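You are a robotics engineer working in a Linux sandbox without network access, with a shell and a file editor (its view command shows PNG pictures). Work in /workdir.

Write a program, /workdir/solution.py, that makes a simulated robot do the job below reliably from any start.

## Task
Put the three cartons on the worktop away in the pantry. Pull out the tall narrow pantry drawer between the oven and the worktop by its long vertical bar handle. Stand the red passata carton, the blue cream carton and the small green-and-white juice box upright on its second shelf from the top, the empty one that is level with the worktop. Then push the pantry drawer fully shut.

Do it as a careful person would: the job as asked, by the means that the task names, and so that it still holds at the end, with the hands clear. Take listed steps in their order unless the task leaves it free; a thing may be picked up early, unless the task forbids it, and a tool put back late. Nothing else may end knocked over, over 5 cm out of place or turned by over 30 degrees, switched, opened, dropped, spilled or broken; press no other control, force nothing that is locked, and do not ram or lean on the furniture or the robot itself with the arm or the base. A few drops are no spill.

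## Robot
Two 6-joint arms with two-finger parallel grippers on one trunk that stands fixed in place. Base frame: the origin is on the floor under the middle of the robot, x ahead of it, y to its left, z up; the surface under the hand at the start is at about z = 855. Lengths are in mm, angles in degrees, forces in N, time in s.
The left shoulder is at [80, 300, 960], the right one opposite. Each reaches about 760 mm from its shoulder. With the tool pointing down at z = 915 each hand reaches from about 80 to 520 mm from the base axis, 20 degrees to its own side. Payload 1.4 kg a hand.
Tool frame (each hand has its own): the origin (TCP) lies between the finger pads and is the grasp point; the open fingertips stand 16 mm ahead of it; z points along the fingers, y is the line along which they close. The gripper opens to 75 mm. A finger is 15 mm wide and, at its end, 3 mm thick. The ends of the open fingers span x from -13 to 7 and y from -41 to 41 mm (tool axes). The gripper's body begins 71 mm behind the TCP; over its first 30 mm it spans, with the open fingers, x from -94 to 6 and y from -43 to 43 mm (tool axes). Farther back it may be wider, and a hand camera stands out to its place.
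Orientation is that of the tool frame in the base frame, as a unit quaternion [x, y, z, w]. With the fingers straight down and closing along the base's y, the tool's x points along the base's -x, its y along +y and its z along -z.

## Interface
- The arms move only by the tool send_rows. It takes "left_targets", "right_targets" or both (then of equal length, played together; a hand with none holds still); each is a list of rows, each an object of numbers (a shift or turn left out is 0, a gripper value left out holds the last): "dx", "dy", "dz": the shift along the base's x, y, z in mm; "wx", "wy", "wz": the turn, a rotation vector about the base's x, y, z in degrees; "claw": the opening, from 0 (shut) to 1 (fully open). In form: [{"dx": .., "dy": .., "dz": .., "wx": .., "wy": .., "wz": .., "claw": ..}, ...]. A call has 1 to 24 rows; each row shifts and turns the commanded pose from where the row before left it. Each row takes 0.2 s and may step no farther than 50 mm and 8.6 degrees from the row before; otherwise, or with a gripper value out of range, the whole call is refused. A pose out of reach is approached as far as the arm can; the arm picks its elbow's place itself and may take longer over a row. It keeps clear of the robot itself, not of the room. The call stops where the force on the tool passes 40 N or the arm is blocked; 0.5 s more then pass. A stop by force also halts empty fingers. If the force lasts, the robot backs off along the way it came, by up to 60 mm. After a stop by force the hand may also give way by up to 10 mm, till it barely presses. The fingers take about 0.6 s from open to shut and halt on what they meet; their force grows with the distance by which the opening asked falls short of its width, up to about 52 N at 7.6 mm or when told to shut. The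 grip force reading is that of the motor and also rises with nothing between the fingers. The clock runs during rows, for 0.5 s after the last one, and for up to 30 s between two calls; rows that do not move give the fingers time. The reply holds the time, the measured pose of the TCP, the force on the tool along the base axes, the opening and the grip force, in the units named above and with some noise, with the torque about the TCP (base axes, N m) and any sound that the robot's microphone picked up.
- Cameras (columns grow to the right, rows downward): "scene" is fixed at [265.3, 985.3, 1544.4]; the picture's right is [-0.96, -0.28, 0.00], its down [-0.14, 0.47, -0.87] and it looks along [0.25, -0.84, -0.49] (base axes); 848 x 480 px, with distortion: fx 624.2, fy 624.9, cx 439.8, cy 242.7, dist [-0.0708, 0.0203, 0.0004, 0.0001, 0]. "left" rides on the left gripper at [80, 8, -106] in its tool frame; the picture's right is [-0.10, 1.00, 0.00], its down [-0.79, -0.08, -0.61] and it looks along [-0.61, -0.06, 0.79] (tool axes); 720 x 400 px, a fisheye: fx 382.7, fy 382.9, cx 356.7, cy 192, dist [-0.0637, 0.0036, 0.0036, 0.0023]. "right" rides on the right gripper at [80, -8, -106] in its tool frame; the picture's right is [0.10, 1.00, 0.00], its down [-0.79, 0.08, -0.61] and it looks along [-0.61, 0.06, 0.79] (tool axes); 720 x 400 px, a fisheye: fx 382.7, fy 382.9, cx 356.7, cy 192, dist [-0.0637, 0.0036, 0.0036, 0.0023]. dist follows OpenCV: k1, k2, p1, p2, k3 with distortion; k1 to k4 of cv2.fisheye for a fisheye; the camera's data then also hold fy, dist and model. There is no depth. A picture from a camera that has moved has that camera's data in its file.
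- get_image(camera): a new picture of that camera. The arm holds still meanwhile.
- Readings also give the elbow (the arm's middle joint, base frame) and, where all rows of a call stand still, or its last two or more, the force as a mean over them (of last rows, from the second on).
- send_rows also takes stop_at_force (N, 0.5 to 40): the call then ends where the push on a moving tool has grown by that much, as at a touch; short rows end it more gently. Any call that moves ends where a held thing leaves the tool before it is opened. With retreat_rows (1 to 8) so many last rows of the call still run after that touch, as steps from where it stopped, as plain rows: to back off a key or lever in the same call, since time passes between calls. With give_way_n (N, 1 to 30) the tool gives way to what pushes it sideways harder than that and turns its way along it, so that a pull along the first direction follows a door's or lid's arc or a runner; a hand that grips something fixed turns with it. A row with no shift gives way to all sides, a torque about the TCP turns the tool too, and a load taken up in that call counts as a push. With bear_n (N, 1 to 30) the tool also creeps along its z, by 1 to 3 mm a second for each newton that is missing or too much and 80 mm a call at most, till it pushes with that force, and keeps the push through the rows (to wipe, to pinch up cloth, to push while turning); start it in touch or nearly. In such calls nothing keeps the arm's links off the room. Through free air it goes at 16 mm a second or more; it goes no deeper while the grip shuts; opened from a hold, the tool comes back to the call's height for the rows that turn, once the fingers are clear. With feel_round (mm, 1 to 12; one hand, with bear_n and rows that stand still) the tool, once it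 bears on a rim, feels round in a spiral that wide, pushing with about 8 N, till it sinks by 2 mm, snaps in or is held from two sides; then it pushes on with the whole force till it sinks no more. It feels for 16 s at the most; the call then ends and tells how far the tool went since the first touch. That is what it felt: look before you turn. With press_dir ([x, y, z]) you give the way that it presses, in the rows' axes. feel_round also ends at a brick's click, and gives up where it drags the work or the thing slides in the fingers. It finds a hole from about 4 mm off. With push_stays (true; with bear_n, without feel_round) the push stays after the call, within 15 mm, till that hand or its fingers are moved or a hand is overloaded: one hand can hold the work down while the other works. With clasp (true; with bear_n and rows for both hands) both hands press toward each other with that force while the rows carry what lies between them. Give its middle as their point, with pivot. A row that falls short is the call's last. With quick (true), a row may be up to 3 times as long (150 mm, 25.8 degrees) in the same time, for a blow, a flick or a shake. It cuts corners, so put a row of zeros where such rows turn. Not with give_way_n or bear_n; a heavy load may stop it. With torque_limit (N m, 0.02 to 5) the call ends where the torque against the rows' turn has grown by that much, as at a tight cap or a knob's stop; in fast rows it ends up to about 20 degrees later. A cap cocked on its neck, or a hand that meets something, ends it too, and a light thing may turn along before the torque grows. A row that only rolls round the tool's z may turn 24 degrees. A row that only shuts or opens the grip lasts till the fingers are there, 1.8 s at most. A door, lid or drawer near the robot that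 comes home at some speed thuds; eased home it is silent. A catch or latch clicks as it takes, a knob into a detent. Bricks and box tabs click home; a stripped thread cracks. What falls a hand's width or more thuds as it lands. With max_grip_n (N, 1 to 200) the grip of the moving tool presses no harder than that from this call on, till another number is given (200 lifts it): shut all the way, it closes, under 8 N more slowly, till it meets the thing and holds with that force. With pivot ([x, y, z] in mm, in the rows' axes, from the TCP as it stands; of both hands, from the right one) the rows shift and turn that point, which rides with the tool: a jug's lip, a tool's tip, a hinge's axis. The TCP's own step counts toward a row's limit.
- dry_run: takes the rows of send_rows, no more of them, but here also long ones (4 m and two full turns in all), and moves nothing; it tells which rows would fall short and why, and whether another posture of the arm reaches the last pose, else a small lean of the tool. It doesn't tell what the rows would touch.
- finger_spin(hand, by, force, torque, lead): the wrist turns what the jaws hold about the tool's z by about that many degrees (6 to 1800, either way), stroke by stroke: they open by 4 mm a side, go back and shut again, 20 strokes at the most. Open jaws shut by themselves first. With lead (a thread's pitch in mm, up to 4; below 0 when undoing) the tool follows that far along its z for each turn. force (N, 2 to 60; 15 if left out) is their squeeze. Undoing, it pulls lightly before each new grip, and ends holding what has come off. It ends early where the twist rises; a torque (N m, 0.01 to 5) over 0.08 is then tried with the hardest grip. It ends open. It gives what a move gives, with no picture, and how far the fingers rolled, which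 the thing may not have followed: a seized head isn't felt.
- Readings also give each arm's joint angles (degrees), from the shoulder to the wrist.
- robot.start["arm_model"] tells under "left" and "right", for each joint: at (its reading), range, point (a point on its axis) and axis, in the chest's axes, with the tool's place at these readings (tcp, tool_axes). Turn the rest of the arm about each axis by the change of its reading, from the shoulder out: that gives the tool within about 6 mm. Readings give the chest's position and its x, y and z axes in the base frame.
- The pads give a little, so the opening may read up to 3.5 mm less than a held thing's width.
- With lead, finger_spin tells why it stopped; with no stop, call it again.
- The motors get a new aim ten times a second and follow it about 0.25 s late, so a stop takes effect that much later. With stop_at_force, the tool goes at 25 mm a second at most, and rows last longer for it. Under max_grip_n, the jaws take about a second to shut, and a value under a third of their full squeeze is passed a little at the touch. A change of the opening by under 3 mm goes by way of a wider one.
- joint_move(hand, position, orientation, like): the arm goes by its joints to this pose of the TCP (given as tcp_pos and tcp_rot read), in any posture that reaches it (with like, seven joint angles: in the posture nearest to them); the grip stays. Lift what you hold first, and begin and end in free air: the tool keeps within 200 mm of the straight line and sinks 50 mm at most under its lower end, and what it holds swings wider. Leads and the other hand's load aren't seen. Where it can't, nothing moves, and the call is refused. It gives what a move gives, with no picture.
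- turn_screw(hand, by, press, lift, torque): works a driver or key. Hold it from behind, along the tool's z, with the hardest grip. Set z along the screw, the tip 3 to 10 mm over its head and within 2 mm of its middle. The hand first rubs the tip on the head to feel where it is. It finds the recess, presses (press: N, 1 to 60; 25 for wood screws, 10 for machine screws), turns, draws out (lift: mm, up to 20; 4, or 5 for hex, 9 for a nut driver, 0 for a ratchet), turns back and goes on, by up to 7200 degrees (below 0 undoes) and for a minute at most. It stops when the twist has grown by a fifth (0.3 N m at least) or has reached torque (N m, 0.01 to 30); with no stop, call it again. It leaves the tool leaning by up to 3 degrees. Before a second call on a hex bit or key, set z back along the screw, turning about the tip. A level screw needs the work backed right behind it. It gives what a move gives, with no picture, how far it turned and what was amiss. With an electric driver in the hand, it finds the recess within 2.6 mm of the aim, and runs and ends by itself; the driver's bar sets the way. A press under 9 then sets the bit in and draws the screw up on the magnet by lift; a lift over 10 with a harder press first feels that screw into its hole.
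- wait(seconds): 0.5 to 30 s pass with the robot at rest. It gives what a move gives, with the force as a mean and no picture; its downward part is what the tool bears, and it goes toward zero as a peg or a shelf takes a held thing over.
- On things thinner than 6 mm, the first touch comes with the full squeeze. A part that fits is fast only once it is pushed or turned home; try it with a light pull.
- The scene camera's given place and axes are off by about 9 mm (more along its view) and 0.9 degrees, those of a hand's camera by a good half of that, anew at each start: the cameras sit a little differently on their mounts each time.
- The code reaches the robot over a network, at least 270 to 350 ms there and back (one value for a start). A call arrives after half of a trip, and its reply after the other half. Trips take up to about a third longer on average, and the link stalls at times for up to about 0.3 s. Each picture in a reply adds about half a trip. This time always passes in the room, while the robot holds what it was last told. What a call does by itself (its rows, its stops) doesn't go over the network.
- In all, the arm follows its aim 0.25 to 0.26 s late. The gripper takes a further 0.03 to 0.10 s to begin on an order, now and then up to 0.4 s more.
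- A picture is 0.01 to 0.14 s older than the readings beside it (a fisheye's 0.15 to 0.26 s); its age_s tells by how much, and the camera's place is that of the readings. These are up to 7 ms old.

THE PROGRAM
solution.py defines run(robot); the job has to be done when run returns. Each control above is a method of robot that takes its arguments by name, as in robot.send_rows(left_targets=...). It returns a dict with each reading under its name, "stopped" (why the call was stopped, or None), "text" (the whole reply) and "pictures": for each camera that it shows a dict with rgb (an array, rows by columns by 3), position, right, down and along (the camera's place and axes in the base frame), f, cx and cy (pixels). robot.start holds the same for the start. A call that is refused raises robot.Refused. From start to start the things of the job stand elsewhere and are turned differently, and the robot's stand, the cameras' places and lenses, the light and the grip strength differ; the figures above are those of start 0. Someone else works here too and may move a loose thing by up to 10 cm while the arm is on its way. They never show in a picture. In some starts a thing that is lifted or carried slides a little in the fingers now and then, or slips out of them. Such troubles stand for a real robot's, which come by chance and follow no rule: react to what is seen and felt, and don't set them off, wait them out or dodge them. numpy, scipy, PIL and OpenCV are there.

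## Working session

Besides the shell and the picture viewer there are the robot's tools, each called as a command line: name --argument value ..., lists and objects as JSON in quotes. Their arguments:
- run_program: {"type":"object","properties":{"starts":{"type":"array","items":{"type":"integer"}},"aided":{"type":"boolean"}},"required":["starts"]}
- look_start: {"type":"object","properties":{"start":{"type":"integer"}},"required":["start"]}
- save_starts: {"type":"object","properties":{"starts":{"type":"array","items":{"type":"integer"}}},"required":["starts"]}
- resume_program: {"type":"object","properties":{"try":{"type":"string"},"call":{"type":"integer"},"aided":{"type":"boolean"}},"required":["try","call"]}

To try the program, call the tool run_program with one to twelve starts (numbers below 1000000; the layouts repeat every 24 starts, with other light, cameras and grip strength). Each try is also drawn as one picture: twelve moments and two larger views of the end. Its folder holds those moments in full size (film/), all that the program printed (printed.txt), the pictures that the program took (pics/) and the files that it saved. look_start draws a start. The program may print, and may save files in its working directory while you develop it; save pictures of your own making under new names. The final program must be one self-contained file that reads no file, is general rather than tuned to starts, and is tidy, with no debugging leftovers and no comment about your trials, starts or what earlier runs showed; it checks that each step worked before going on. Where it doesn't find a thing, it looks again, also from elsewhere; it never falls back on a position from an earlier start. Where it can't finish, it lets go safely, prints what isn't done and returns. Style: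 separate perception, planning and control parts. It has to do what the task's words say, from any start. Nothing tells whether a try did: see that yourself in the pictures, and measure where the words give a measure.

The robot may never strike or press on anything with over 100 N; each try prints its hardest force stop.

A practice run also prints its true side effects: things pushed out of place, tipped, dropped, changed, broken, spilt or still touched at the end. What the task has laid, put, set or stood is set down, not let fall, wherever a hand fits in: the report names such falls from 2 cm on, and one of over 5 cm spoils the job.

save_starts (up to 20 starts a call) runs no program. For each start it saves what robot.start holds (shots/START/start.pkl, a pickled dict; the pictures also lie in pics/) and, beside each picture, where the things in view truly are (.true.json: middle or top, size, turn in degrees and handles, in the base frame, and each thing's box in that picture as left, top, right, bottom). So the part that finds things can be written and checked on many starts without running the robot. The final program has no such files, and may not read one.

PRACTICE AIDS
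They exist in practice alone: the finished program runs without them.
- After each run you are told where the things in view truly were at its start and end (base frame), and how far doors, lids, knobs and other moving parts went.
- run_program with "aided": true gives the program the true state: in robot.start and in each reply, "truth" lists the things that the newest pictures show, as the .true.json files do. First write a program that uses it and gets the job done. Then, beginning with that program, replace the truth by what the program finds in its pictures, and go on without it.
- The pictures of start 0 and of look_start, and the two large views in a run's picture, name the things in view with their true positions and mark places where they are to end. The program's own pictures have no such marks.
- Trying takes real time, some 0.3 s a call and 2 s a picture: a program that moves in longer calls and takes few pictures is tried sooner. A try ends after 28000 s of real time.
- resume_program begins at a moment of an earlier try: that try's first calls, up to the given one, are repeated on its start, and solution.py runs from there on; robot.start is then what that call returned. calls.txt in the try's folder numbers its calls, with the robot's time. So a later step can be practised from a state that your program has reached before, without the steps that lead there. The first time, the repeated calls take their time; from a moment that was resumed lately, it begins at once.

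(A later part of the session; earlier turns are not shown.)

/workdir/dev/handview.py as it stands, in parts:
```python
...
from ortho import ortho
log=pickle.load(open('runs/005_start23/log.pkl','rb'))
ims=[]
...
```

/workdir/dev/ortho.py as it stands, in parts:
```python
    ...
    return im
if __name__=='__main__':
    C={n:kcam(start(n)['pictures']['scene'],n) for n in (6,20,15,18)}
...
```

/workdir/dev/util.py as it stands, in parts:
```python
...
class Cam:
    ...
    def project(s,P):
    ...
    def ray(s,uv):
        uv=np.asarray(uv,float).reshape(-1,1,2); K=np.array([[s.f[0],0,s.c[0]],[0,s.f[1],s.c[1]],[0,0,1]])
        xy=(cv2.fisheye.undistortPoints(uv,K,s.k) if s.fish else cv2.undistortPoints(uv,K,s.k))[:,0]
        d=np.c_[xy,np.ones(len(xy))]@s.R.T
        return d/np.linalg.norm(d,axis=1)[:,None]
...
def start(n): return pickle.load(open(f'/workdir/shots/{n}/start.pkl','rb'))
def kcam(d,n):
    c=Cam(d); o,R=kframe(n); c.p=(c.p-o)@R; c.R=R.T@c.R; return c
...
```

View /workdir/pics/a.png

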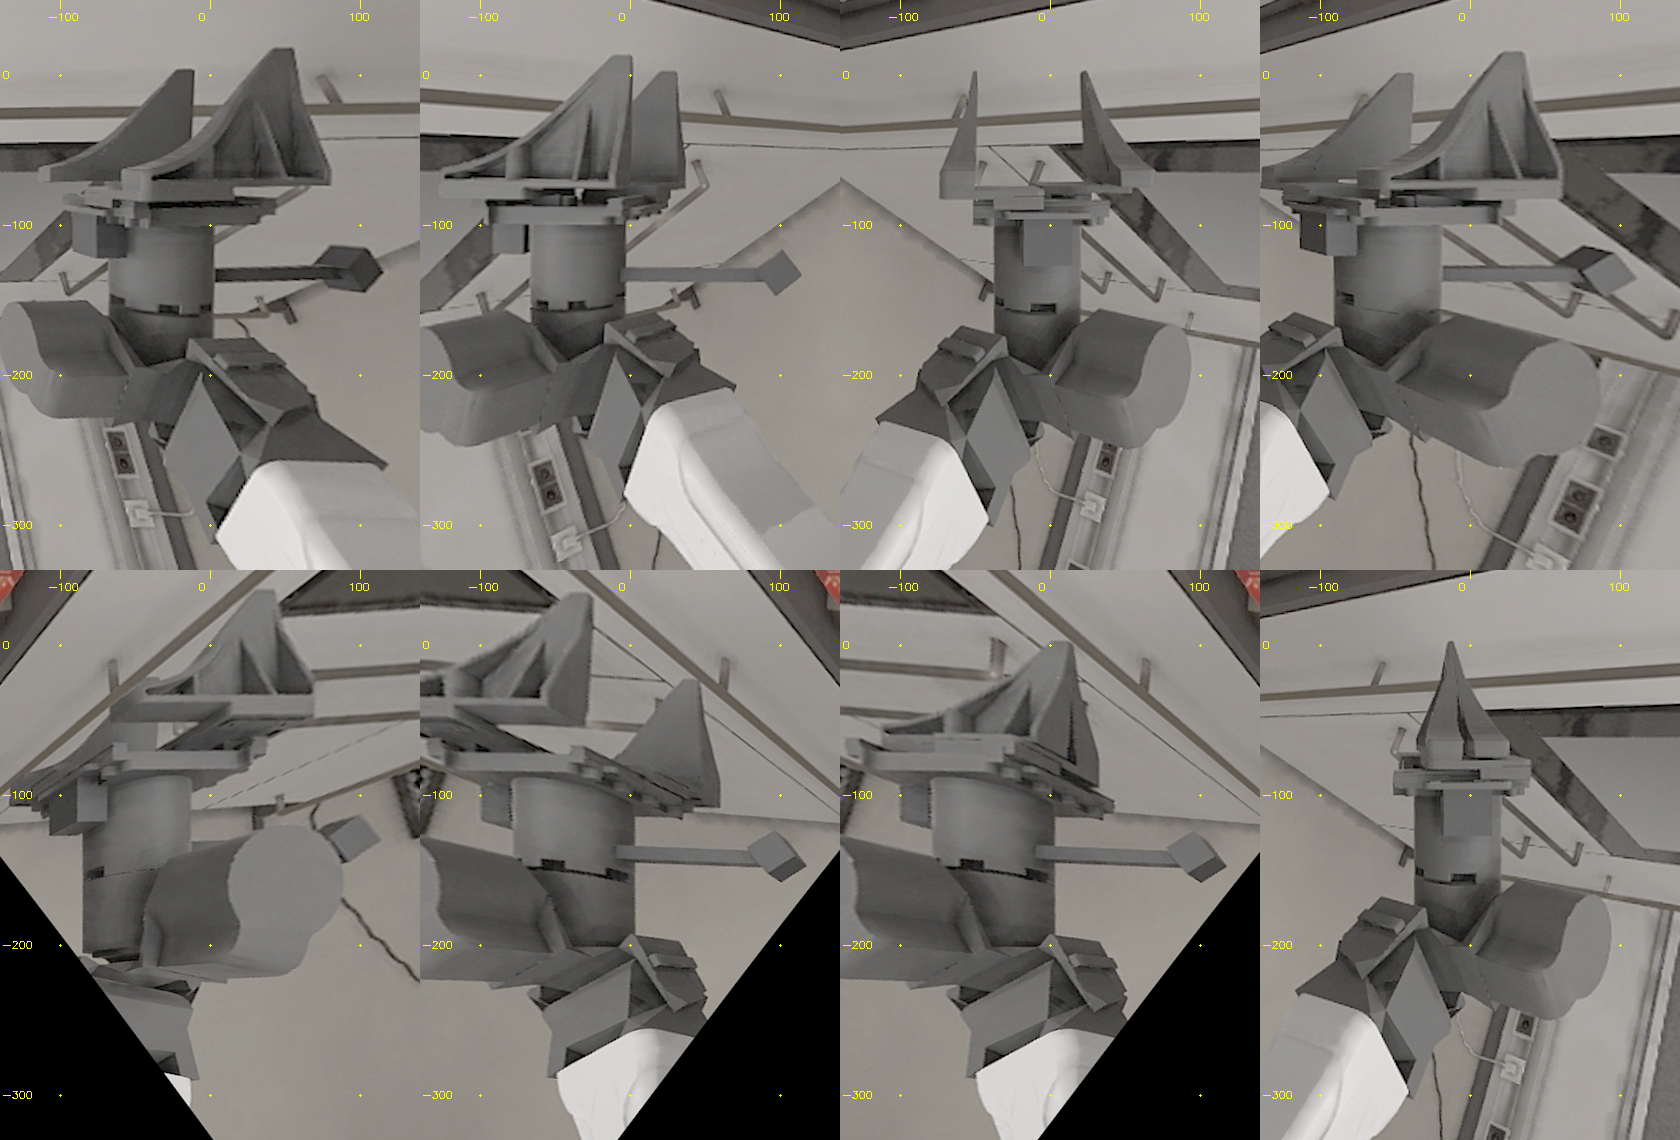

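```bash
cd /workdir
cat > dev/model0.py <<'E'
import numpy as np
P0=dict(uF=-53,uC=-72,vP=148,vS=168,uS=-53,zT=1468,zU=1447,zFt=1444,uB=-630,uW=-108,zW2=832,uWB=-712,vW=172,uD=-125,zO=888,vO=-152,zB=150,
 zg1=755,zd1=672,zd2=400,vD=195,vwin=-230,zwin=985,zwin2=1260,uO=-50,zh1=828,zh2=700,zk1=770,zk2=620,uk=-70,uh=0,vO2=-750,zOh=1294,uOh=-10,vD2=1080,vL=-1050)
def edges(m):
    g=type('G',(),m)
    E=[]
    def step(a,b,dark,name): E.append((np.array(a,float),np.array(b,float),'step',np.array(dark,float),name))
    def gap(a,b,name): E.append((np.array(a,float),np.array(b,float),'gap',np.zeros(3),name))
    def bar(a,b,name): E.append((np.array(a,float),np.array(b,float),'bar',np.zeros(3),name))
    bar((0,0,240),(0,0,1390),'bar')
    step((g.uF,g.vP,g.zB),(g.uF,g.vP,g.zFt),(0,1,0),'front right')
    step((g.uF,-g.vP,g.zFt),(g.uF,g.vP,g.zFt),(0,0,1),'front top')
    step((g.uF,g.vO,g.zO),(g.uF,g.vO,g.zFt),(0,-1,0),'oven right')
    step((g.uF,g.vO2,g.zO),(g.uF,g.vO2,g.zFt),(0,1,0),'oven left')
    step((g.uF,g.vO,g.zO),(g.uF,g.vO2,g.zO),(0,0,1),'oven bottom')
    step((g.uO,g.vwin,g.zwin),(g.uO,g.vwin,g.zwin2),(0,1,0),'win right')
    step((g.uO,g.vwin,g.zwin),(g.uO,-900-g.vwin,g.zwin),(0,0,-1),'win bottom')
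    gap((g.uF,-150,g.zB),(g.uF,-150,g.zO),'gap1')
    gap((g.uF,-750,g.zB),(g.uF,-750,g.zO),'gap2')
    gap((g.uF,-750,g.zg1),(g.uF,-150,g.zg1),'gap3')
    step((g.uF,g.vP,g.zB),(g.uF,g.vL,g.zB),(0,0,-1),'bottom')
    step((g.uS,g.vS,g.zT),(g.uS,g.vL,g.zT),(1,0,-1),'top front')
    step((g.uS,g.vS,g.zT),(g.uB,g.vS,g.zT),(0,1,-1),'top side')
    step((g.uS,g.vS,860),(g.uS,g.vS,g.zT),(0,-1,0),'side front')
    step((g.uB,g.vS,860),(g.uB,g.vS,g.zT),(1,0,0),'side back')
    step((g.uW,g.vW,855),(g.uB,g.vW,855),(0,-1,1),'worktop left')
    step((g.uW,g.vW,855),(g.uW,1400,855),(1,0,-1),'worktop front')
    step((g.uW,g.vD,g.zW2),(g.uW,1400,g.zW2),(1,0,1),'worktop under')
    gap((g.uWB,g.vW,855),(g.uWB,1400,855),'worktop back')
    step((g.uD,g.vD,g.zB),(g.uD,g.vD,800),(0,-1,0),'base left')
    gap((g.uD,g.vD,g.zd1),(g.uD,g.vD2,g.zd1),'gap4')
    gap((g.uD,g.vD,g.zd2),(g.uD,g.vD2,g.zd2),'gap5')
    return E
E
cat > dev/ov.py <<'E'
import sys; sys.path.insert(0,'dev')
from util import *
from model0 import *
def draw(c,E,flip=False):
    im=(255*(c.rgb[...,::-1]/255.)**0.7).astype(np.uint8).copy()
    for a,b,kind,*_ in E:
        n=int(np.linalg.norm(a-b)/12)+2
        for x,y in c.project(np.linspace(a,b,n)):
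            if 0<=x<im.shape[1] and 0<=y<im.shape[0]: cv2.circle(im,(int(x*8),int(y*8)),6,{'step':(0,255,0),'gap':(255,128,0)}.get(kind,(0,0,255)),-1,cv2.LINE_AA,3)
    return im[::-1,::-1] if c.fish else im
if __name__=='__main__':
    log=pickle.load(open('runs/005_start23/log.pkl','rb'))
    ims=[draw(kcam(log[i]['pic'],23),edges(P0)) for i in (8,11,13,28,31,34)]
    cv2.imwrite('pics/a.png',np.vstack([np.hstack(ims[i:i+2]) for i in (0,2,4)]))
E
python3 dev/ov.py
```

```text
(no output)
```

View /workdir/pics/a.png

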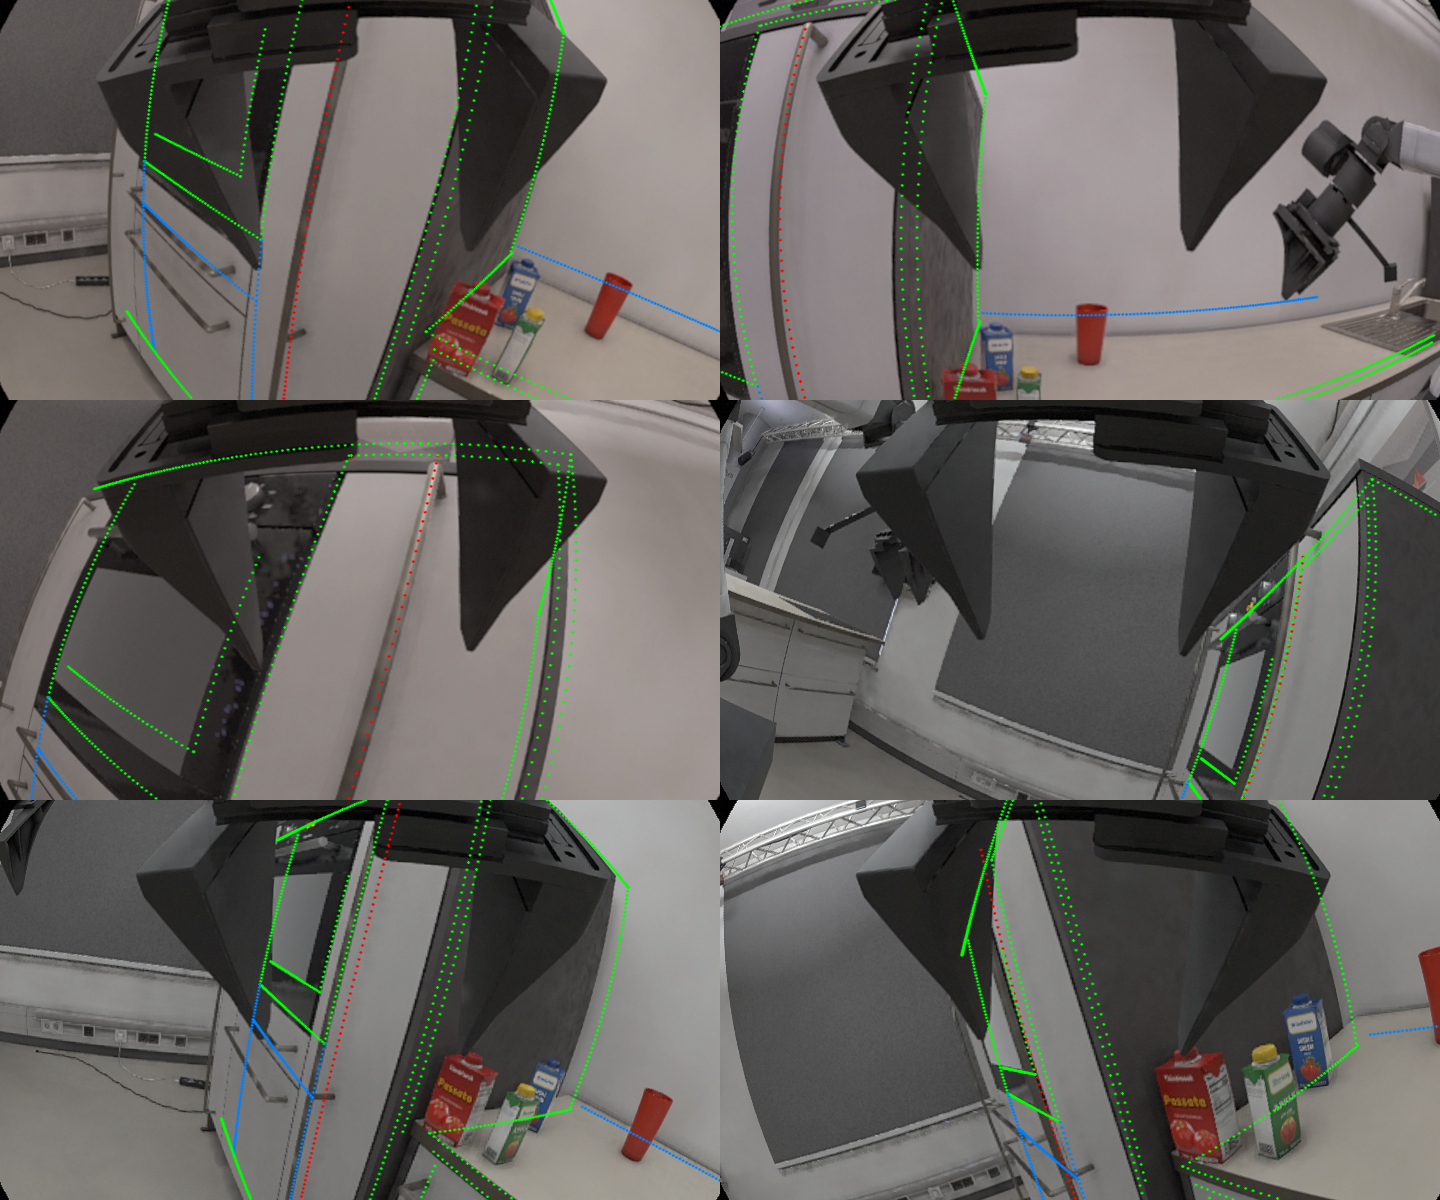

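```bash
cd /workdir; cat > dev/fit0.py <<'E'
import numpy as np, cv2
from scipy.ndimage import gaussian_filter1d
def sample(img,uv):
    return cv2.remap(img,uv[...,0].astype(np.float32),uv[...,1].astype(np.float32),cv2.INTER_LINEAR,borderMode=cv2.BORDER_REPLICATE)
def profiles(img,free,uv,normal,kind,half,reach):
    """kind: 1 dark on the +normal side, -1 dark on - side, 0 either, 2 dark line, 3 bar of half-width half, 4 bright line"""
    pad=int(np.max(half,initial=0))+3
    s=np.arange(-reach-pad,reach+pad+1.)
    t=np.stack([-normal[:,1],normal[:,0]],1)
    at=uv[:,None]+s[None,:,None]*normal[:,None]
    rows=np.array([sample(img,at+k*t[:,None]) for k in (-3,-1.5,0,1.5,3)])
    ok=sample(free,at)>0.99
    I=rows.mean(0); level=gaussian_filter1d(I,3,axis=1)+25
    d=gaussian_filter1d(I,0.9,axis=1,order=1)/level
    along=gaussian_filter1d(np.abs(rows[4]+rows[3]-rows[1]-rows[0])/9,1,axis=1)/level
    dd=gaussian_filter1d(I,1.1,axis=1,order=2)/level*1.5
    k=kind[:,None]
    g=np.select([k==1,k==-1,k==2,k==4],[-d,d,dd,-dd],np.abs(d))-along*0.7
    g=np.maximum(g,0)*ok
    for i in np.nonzero(kind==3)[0]:
        g[i]=np.sqrt(np.interp(s-half[i],s,g[i])*np.interp(s+half[i],s,g[i]))
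    a,b,c=g[:,:-2],g[:,1:-1],g[:,2:]
    i,j=np.nonzero((b>a)&(b>=c)&(b>0.008)&(np.abs(s[1:-1])<reach-1))
    a,b,c=a[i,j],b[i,j],c[i,j]
    pos=(s[j+1]+0.5*(a-c)/(a-2*b+c)+reach)*2
    out=np.zeros((len(uv),4*reach+2),np.float32)
    w=b*b/(b*b+0.03**2); lo=np.floor(pos).astype(int)
    np.add.at(out,(i,lo),w*(1-pos+lo)); np.add.at(out,(i,lo+1),w*(pos-lo))
    return out
def align(peaks,J,start,reach,tries=3000,keep=40,noise=2.5,rng=None):
    """x ~ N(0,I); offsets = J@(x-start)"""
    rng=np.random.default_rng(0); n=J.shape[1]; rows=np.arange(len(J))
    grid=np.arange(peaks.shape[1])/2-reach
    def look(table,X):
        d=(X-start)@J.T
        return d,np.clip(np.round((d+reach)*2).astype(int),0,peaks.shape[1]-1)
    def tables(sig):
        k=np.sqrt(2*np.pi)*sig*2
        return gaussian_filter1d(peaks,sig*2,axis=1,mode='constant')*k,gaussian_filter1d(peaks*grid,sig*2,axis=1,mode='constant')*k
    def score(A,X):
        return np.log1p(np.minimum(A[rows,look(A,X)[1]],1)/0.3).sum(1)-(X*X).sum(1)*1.0
    X=start[None]
    widths=[1.5,1.0,1.0]
    if tries:
        X=np.vstack([X,rng.normal(size=(tries,n))])
        A,_=tables(max(2,reach/10)); X=X[np.argsort(-score(A,X))[:keep]]
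        widths=[w for w in (8,6,4,3,2) if w<=max(2,reach/8)]+widths
    for sig in widths:
        A,B=tables(sig)
        for _ in range(4):
            d,ix=look(A,X); a=A[rows,ix]; target=B[rows,ix]/(a+1e-6)
            w=a/(a+0.3)/(noise**2)
            H=np.einsum('kn,ni,nj->kij',w,J,J,optimize=True)+np.eye(n)
            X=np.linalg.solve(H,((w*(target+J@start))@J)[...,None])[...,0]
    sc=score(A,X); k=np.argmax(sc)
    return X[k],H[k],a[k],target[k],sc[k]
def hidden(eye,P,boxes,gap=6):
    d=eye-P; L=np.linalg.norm(d,axis=1); d=d/L[:,None]; d=np.where(np.abs(d)<1e-9,1e-9,d); out=np.zeros(len(P),bool)
    for lo,hi in boxes:
        t0=(np.array(lo)-P)/d; t1=(np.array(hi)-P)/d
        near=np.minimum(t0,t1).max(1); far=np.maximum(t0,t1).min(1)
        out|=(far>np.maximum(near,0)+gap)&(near<L)
    return out
E
cat > dev/fing0.py <<'E'
import sys; sys.path.insert(0,'dev')
from util import *
def toolcam(d,read,h):
    c=Cam(d); p=np.array(read[h+'_tcp_pos']); R=Rot.from_quat(read[h+'_tcp_rot']).as_matrix(); c.p=(c.p-p)@R; c.R=R.T@c.R; return c
if __name__=='__main__':
  out=[]
  for h in ('left','right'):
    S=[start(n) for n in range(24)]
    cs=[toolcam(s['pictures'][h],s,h) for s in S]
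    print(h,np.mean([c.p for c in cs],0).round(2),np.std([c.p for c in cs],0).round(2),cs[0].R.round(3).T.tolist(),np.std([c.f for c in cs],0),np.std([c.c for c in cs],0))
    m=np.median([c.rgb.mean(2)/np.median(c.rgb) for c in cs],0)
    out.append(np.clip(m*150,0,255).astype(np.uint8))
    im=(255*(cs[3].rgb[...,::-1].mean(2)/255.)**0.6).astype(np.uint8)
    out.append(im)
  cv2.imwrite('pics/a.png',np.vstack([np.hstack(out[:2]),np.hstack(out[2:])]))
E
python3 dev/fing0.py
```

```text
left [  79.41    7.71 -105.86] [0.61 0.74 0.16] [[-0.097, 0.995, -0.0], [-0.787, -0.077, -0.612], [-0.609, -0.059, 0.791]] [0.00000000e+00 1.13686838e-13] [1.13686838e-13 0.00000000e+00]
right [  79.51   -7.71 -106.49] [0.26 0.27 0.17] [[0.097, 0.995, -0.001], [-0.787, 0.076, -0.612], [-0.61, 0.06, 0.79]] [0.00000000e+00 1.13686838e-13] [1.13686838e-13 0.00000000e+00]
```

View /workdir/pics/a.png

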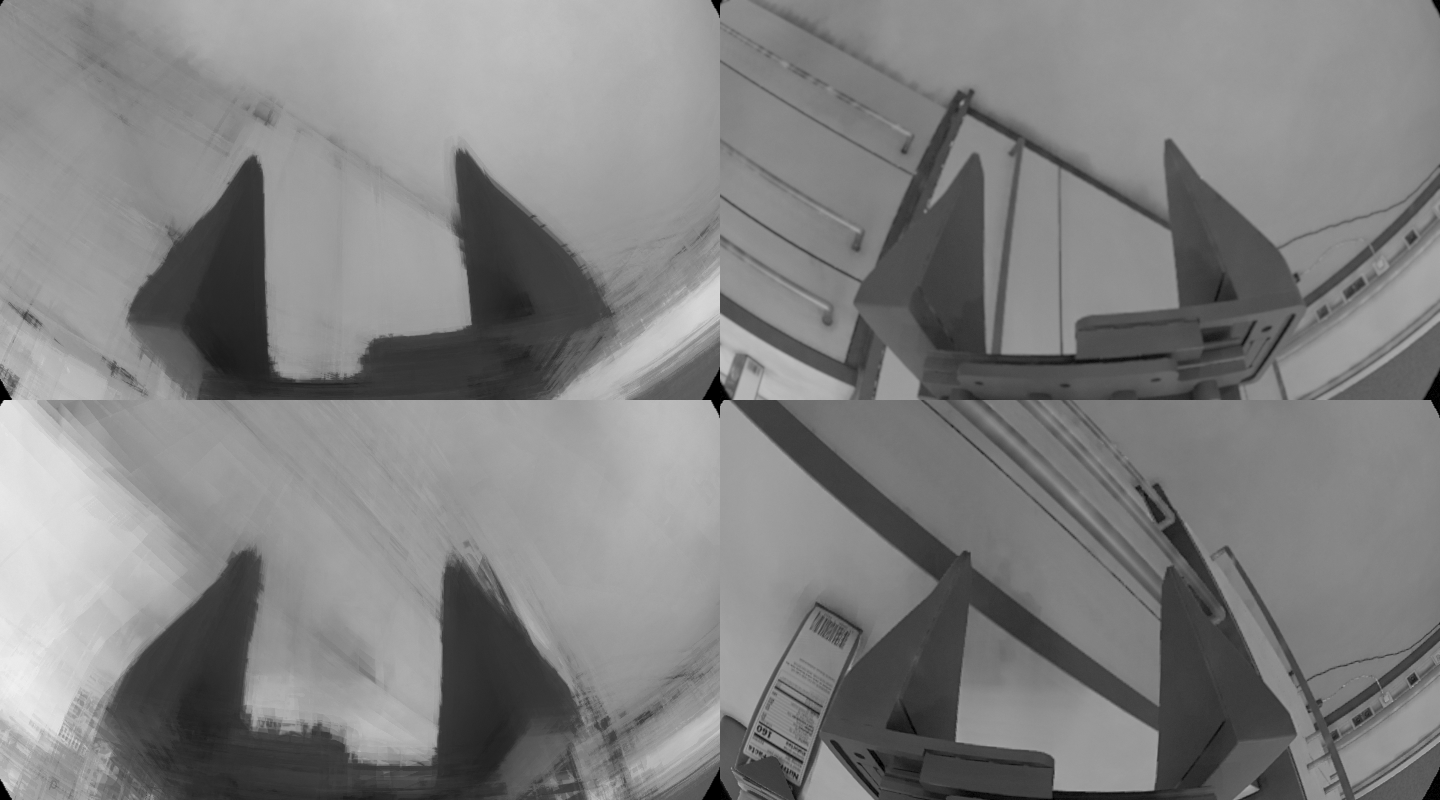

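```bash
cd /workdir; cat > dev/fing1.py <<'E'
import sys; sys.path.insert(0,'dev')
from util import *
from fing0 import toolcam
from fit0 import *
from scipy.optimize import least_squares
import copy
S=[start(n) for n in range(24)]
cams=[toolcam(s['pictures'][h],s,h) for s in S for h in ('left','right')]
c=cams[6]
def hit(px,ax,val):
    r=c.ray(px); return (c.p+r*((val-c.p[ax])/r[:,ax])[:,None]).round(1).tolist()
print(hit([(444,143),(446,200),(450,250),(459,305)],1,37.5),hit([(262,160),(265,250),(268,350)],1,-37.5))
print(hit([(453,141),(486,187),(555,247),(578,292)],0,5),hit([(250,156),(222,191),(160,258),(135,298)],0,5))
def moved(c,x):
    d=copy.copy(c); d.p=c.p+c.R@x[:3]; d.R=c.R@Rot.from_rotvec(x[3:]).as_matrix(); return d
# params: inner x at z=16,-5,-25,-45 ; outer (y,z)x4
m0=np.array([-9,-24,-42,-66, 2.5,16, 7,-13, 22,-48, 24,-62.])
def pts(m):
    P=[];T=[];D=[]
    for s in (1,-1):
        inner=np.array([[x,s*37.5,z] for x,z in zip(m[:4],(16,-5,-25,-45))])
        outer=np.array([[5,s*(37.5+y),z] for y,z in m[4:].reshape(-1,2)])
        for line,dark in ((inner,(0,s,0)),(outer,(0,-s,0))):
            for a,b in zip(line,line[1:]):
                for f in (0.15,0.38,0.62,0.85): P.append(a+(b-a)*f); T.append((b-a)/np.linalg.norm(b-a)); D.append(dark)
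    return np.array(P),np.array(T),np.array(D,float)
sig=np.array([3,3,3,.006,.006,.006])*1.0
X=np.zeros((48,6)); m=m0.copy()
for it in range(4):
    obs=[]
    P,T,D=pts(m)
    for i,c in enumerate(cams):
        x0=X[i]/sig; cc=moved(c,X[i]); uv=cc.project(P); t=cc.project(P+T*.5)-uv; t/=np.linalg.norm(t,axis=1)[:,None]; n=np.c_[-t[:,1],t[:,0]]
        kind=np.sign(((cc.project(P+D)-uv)*n).sum(1))
        J=np.stack([((moved(c,X[i]+sig*e*.1).project(P)-uv)*n).sum(1)*10 for e in np.eye(6)],1)
        g=c.rgb.mean(2).astype(np.float32); reach=40 if it<2 else 12
        pk=profiles(g,np.ones_like(g),uv,n,kind,np.zeros(len(P)),reach)
        x,H,a,tg,sc=align(pk,J,x0,reach,tries=3000 if it<2 else 0,noise=1.0)
        if it<1:
            A=gaussian_filter1d(pk,6,axis=1)
        X[i]=x*sig
        # nearest peak within 5px
        d=J@(x-x0); grid=np.arange(pk.shape[1])/2-reach; w=pk*np.exp(-(grid[None]-d[:,None])**2/2/(3 if it<2 else 1.5)**2); a=w.sum(1); tg=(w*grid).sum(1)/(a+1e-9)
        obs.append((uv+n*tg[:,None],n,a>0.25))
    def res(z):
        P=pts(z[:12])[0]; r=[(z[:12]-m0)/10]
        for i,c in enumerate(cams):
            x=z[12+6*i:18+6*i]; q,n,ok=obs[i]; r+= [((moved(c,x*sig).project(P)-q)*n).sum(1)[ok],x]
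        return np.concatenate(r)
    z=least_squares(res,np.r_[m,(X/sig).ravel()],max_nfev=6).x; m=z[:12]; X=z[12:].reshape(-1,6)*sig
    print(m.round(1),np.std(res(z)),[o[2].sum() for o in obs])
print(X.mean(0),X.std(0)); print(X[:,:3].round(1)[:10])
ims=[]
for i in (0,1,6,7,18,29):
    c=moved(cams[i],X[i]); im=(255*(c.rgb[...,::-1]/255.)**0.6).astype(np.uint8).copy()
    for x,y in c.project(pts(m)[0]): cv2.circle(im,(int(x*8),int(y*8)),10,(0,255,0),-1,cv2.LINE_AA,3)
    ims.append(im[100:,80:640])
cv2.imwrite('pics/a.png',np.vstack([np.hstack(ims[:3]),np.hstack(ims[3:])]))
E
time python3 dev/fing1.py
```

```text
[[-3.6, 37.5, 31.1], [-27.0, 37.5, 21.7], [-42.4, 37.5, 6.0], [-47.8, 37.5, -19.9]] [[1.8, -37.5, 20.9], [-23.1, -37.5, -5.3], [-45.2, -37.5, -38.1]]
[[5.0, 38.3, 18.1], [5.0, 43.3, -11.7], [5.0, 56.9, -41.0], [5.0, 57.8, -57.5]] [[5.0, -41.6, 19.7], [5.0, -47.3, -2.6], [5.0, -60.7, -35.3], [5.0, -63.8, -51.7]]
[ -9.1 -26.  -37.3 -55.8   1.7  15.    6.8 -12.6  21.3 -47.5  28.  -88.5] 0.9520693788046268 [np.int64(41), np.int64(40), np.int64(39), np.int64(42), np.int64(42), np.int64(38), np.int64(35), np.int64(37), np.int64(43), np.int64(38), np.int64(45), np.int64(27), np.int64(41), np.int64(14), np.int64(39), np.int64(36), np.int64(42), np.int64(28), np.int64(43), np.int64(44), np.int64(42), np.int64(34), np.int64(40), np.int64(31), np.int64(42), np.int64(35), np.int64(41), np.int64(33), np.int64(22), np.int64(35), np.int64(35), np.int64(39), np.int64(38), np.int64(39), np.int64(35), np.int64(25), np.int64(40), np.int64(19), np.int64(39), np.int64(35), np.int64(43), np.int64(34), np.int64(40), np.int64(40), np.int64(40), np.int64(25), np.int64(40), np.int64(39)]
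[ -9.  -25.9 -38.1 -52.1   1.5  11.7   6.1 -13.7  21.  -49.2  24.5 -69.8] 0.8148640106660721 [np.int64(38), np.int64(38), np.int64(41), np.int64(39), np.int64(40), np.int64(37), np.int64(34), np.int64(37), np.int64(40), np.int64(42), np.int64(40), np.int64(23), np.int64(37), np.int64(17), np.int64(39), np.int64(34), np.int64(39), np.int64(36), np.int64(42), np.int64(40), np.int64(40), np.int64(36), np.int64(41), np.int64(31), np.int64(40), np.int64(35), np.int64(39), np.int64(33), np.int64(41), np.int64(32), np.int64(39), np.int64(40), np.int64(39), np.int64(38), np.int64(35), np.int64(24), np.int64(39), np.int64(24), np.int64(39), np.int64(37), np.int64(38), np.int64(33), np.int64(37), np.int64(34), np.int64(39), np.int64(24), np.int64(39), np.int64(37)]
[ -8.5 -25.2 -37.4 -51.5   1.1  15.3   6.2 -13.6  21.4 -49.9  24.1 -67.5] 0.6387052442976671 [np.int64(38), np.int64(40), np.int64(43), np.int64(41), np.int64(41), np.int64(39), np.int64(38), np.int64(38), np.int64(42), np.int64(39), np.int64(42), np.int64(22), np.int64(38), np.int64(15), np.int64(38), np.int64(35), np.int64(42), np.int64(35), np.int64(41), np.int64(42), np.int64(43), np.int64(35), np.int64(40), np.int64(28), np.int64(41), np.int64(37), np.int64(41), np.int64(34), np.int64(44), np.int64(34), np.int64(39), np.int64(38), np.int64(43), np.int64(42), np.int64(36), np.int64(16), np.int64(42), np.int64(23), np.int64(40), np.int64(37), np.int64(38), np.int64(34), np.int64(39), np.int64(32), np.int64(41), np.int64(24), np.int64(37), np.int64(39)]
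[ -8.4 -25.3 -37.4 -51.5   0.2  19.4   6.2 -13.9  21.4 -50.2  24.2 -68.9] 0.6469613945755838 [np.int64(40), np.int64(39), np.int64(43), np.int64(41), np.int64(42), np.int64(40), np.int64(40), np.int64(36), np.int64(42), np.int64(38), np.int64(42), np.int64(22), np.int64(38), np.int64(15), np.int64(39), np.int64(36), np.int64(42), np.int64(35), np.int64(42), np.int64(43), np.int64(42), np.int64(37), np.int64(39), np.int64(29), np.int64(41), np.int64(37), np.int64(42), np.int64(34), np.int64(44), np.int64(35), np.int64(40), np.int64(38), np.int64(42), np.int64(42), np.int64(36), np.int64(17), np.int64(43), np.int64(23), np.int64(40), np.int64(37), np.int64(37), np.int64(34), np.int64(38), np.int64(33), np.int64(42), np.int64(23), np.int64(37), np.int64(39)]
[ 3.94251540e-01  2.49788351e+00  1.63568536e+00 -2.26789953e-04
 -3.93870583e-04 -2.52879426e-04] [2.98134847e+00 2.96809047e+00 5.22640214e+00 4.05053935e-03
 4.90030306e-03 4.06785968e-03]
[[ 4.2 -0.1  6.9]
 [-1.2  5.4 -7.8]
 [ 2.7  3.8 -2.2]
 [ 3.9  5.1 10.5]
 [ 0.6  4.3  4.3]
 [-0.1  4.4 -0.1]
 [ 2.6  5.1 -4.2]
 [ 1.9 -0.4  3.6]
 [ 4.2  3.5  9.8]
 [ 4.6 -3.1  8.3]]
real	0m48.061s
user	0m55.803s
sys	0m0.523s
```

View /workdir/pics/a.png

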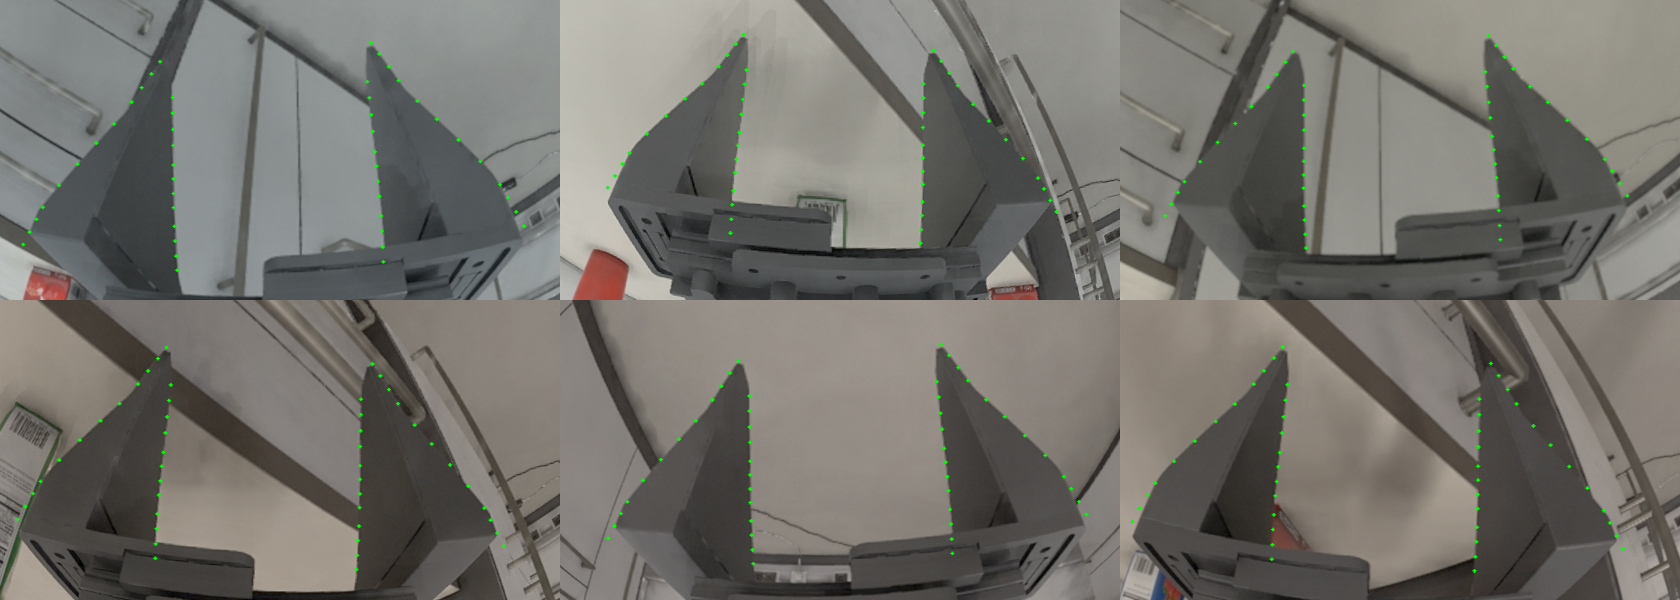

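```bash
cd /workdir; python3 - <<'E'
s=open('dev/fing1.py').read()
s=s.replace("m0=np.array([-9,-24,-42,-66, 2.5,16, 7,-13, 22,-48, 24,-62.])","m0=np.array([-11,-25,-37,-48, 2,14, 6.2,-13, 21,-48, 24,-58., 5, 0, -5, -15])")
s=s.replace("def pts(m):","def pts(m,side=1):")
s=s.replace("[x,s*37.5,z] for x,z in zip(m[:4],(16,-5,-25,-45))","[x,s*(37.5+m[13]),z] for x,z in zip(m[:4],(12,-5,-22,-38))")
s=s.replace("[[5,s*(37.5+y),z] for y,z in m[4:].reshape(-1,2)]","[[m[12],s*(37.5+y),z] for y,z in zip(m[4:12:2],(14,m[7],m[9],-58))]")
s=s.replace("    return np.array(P),np.array(T)","    for y in (8,12,16,20,24): P.append([m[14],side*y,-64]); T.append([0,1,0]); D.append([0,0,-1])\n    for y in (-4,-8,-12,-16,-20): P.append([m[15],side*y,-74]); T.append([0,1,0]); D.append([0,0,-1])\n    return np.array(P),np.array(T)")
s=s.replace("    P,T,D=pts(m)\n    for i,c in enumerate(cams):\n","    for i,c in enumerate(cams):\n        P,T,D=pts(m,1-2*(i%2))\n")
s=s.replace("P=pts(z[:12])[0]; r=[(z[:12]-m0)/10]","PP=[pts(z[:16],1)[0],pts(z[:16],-1)[0]]; r=[(z[:16]-m0)/10,z[16:].reshape(-1,6).mean(0)*30]")
s=s.replace("x=z[12+6*i:18+6*i];","x=z[16+6*i:22+6*i]; P=PP[i%2];").replace("m=z[:12]; X=z[12:]","m=z[:16]; X=z[16:]").replace("[3,3,3,.006","[3,3,5,.006").replace("[o[2].sum()","[int(o[2].sum())").replace("pts(m)[0]","pts(m,1-2*(i%2))[0]")
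s=s.replace("# params","print(hit([(400,317)],2,-64),hit([(320,355)],2,-74))\n# params")
s=s.replace("def pts(","m0[14]=hit([(400,330)],2,-64)[0][0]; m0[15]=hit([(320,370)],2,-74)[0][0]\ndef pts(")
s=s.replace("for it in range(4)","for it in range(5)").replace("it<2","it<3")
open('dev/fing1.py','w').write(s)
E
python3 dev/fing1.py
```

```text
[[-3.6, 37.5, 31.1], [-27.0, 37.5, 21.7], [-42.4, 37.5, 6.0], [-47.8, 37.5, -19.9]] [[1.8, -37.5, 20.9], [-23.1, -37.5, -5.3], [-45.2, -37.5, -38.1]]
[[5.0, 38.3, 18.1], [5.0, 43.3, -11.7], [5.0, 56.9, -41.0], [5.0, 57.8, -57.5]] [[5.0, -41.6, 19.7], [5.0, -47.3, -2.6], [5.0, -60.7, -35.3], [5.0, -63.8, -51.7]]
[[15.3, 11.1, -64.0]] [[19.1, -3.7, -74.0]]
[ -8.2 -21.3 -32.  -43.    0.7  14.    5.9 -15.2  19.7 -48.7  22.  -58.
   9.   -0.    8.3   8.9] 0.8126163295733474 [53, 48, 53, 48, 54, 50, 50, 52, 57, 46, 48, 29, 52, 24, 52, 52, 50, 36, 56, 55, 55, 44, 53, 43, 52, 46, 52, 47, 43, 41, 42, 51, 52, 45, 47, 27, 52, 56, 51, 45, 54, 44, 53, 48, 44, 52, 50, 53]
[ -2.4 -16.2 -26.9 -37.5  -1.5  14.    4.4 -18.5  18.4 -52.1  19.6 -58.
  11.9  -1.    7.5   7.4] 0.7489479327484955 [54, 55, 55, 56, 56, 54, 53, 53, 56, 47, 52, 47, 54, 42, 54, 54, 55, 50, 57, 56, 56, 51, 54, 44, 55, 49, 55, 49, 53, 47, 55, 54, 57, 56, 51, 32, 57, 57, 54, 50, 56, 46, 53, 52, 55, 54, 50, 54]
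[  0.1 -14.4 -25.2 -35.6  -2.6  14.    3.8 -20.   17.5 -52.8  18.7 -58.
  13.   -1.4   7.5   7.4] 0.7268026507440651 [54, 56, 57, 57, 54, 53, 53, 53, 56, 48, 51, 53, 53, 53, 52, 50, 55, 52, 56, 56, 56, 51, 53, 44, 55, 52, 54, 48, 52, 44, 54, 55, 57, 55, 51, 29, 57, 57, 52, 51, 55, 46, 54, 50, 55, 55, 50, 54]
[ -0.9 -15.5 -26.1 -36.6  -1.6  14.    4.2 -18.5  18.2 -52.   19.7 -58.
  12.   -1.2   7.6   7.6] 0.6047529577851465 [51, 55, 55, 55, 53, 52, 52, 49, 54, 46, 50, 51, 51, 53, 52, 49, 52, 46, 55, 54, 55, 47, 54, 41, 54, 50, 55, 44, 50, 45, 52, 53, 56, 55, 49, 25, 54, 56, 52, 49, 55, 43, 52, 47, 54, 51, 47, 54]
[ -1.2 -15.7 -26.4 -36.9  -1.6  14.    4.4 -18.4  18.3 -51.8  19.8 -58.
  11.9  -1.1   7.6   7.7] 0.6103334853640506 [51, 56, 55, 56, 53, 52, 52, 48, 54, 47, 51, 52, 51, 53, 49, 48, 52, 43, 55, 55, 55, 47, 54, 42, 55, 51, 54, 44, 50, 43, 53, 54, 57, 55, 49, 24, 55, 56, 52, 49, 55, 44, 52, 47, 55, 52, 47, 54]
[ 4.03724901e-01  2.07818389e-02 -5.55365378e-02  4.10892461e-05
  2.32520205e-04 -1.54585406e-04] [2.92288659e+00 2.98567764e+00 6.33857474e+00 3.92093465e-03
 4.76974205e-03 5.01363623e-03]
[[  2.8  -2.4   3.9]
 [ -0.8   3.2 -10.3]
 [  1.9   1.4  -5. ]
 [  4.4   2.2   7.4]
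 [ -0.1   1.8   1.2]
 [  0.9   1.5  -3.1]
 [  2.    3.   -7.4]
 [  2.6  -3.3   0.6]
 [  3.4   1.    6.7]
 [  5.1  -5.9   5.5]]
```

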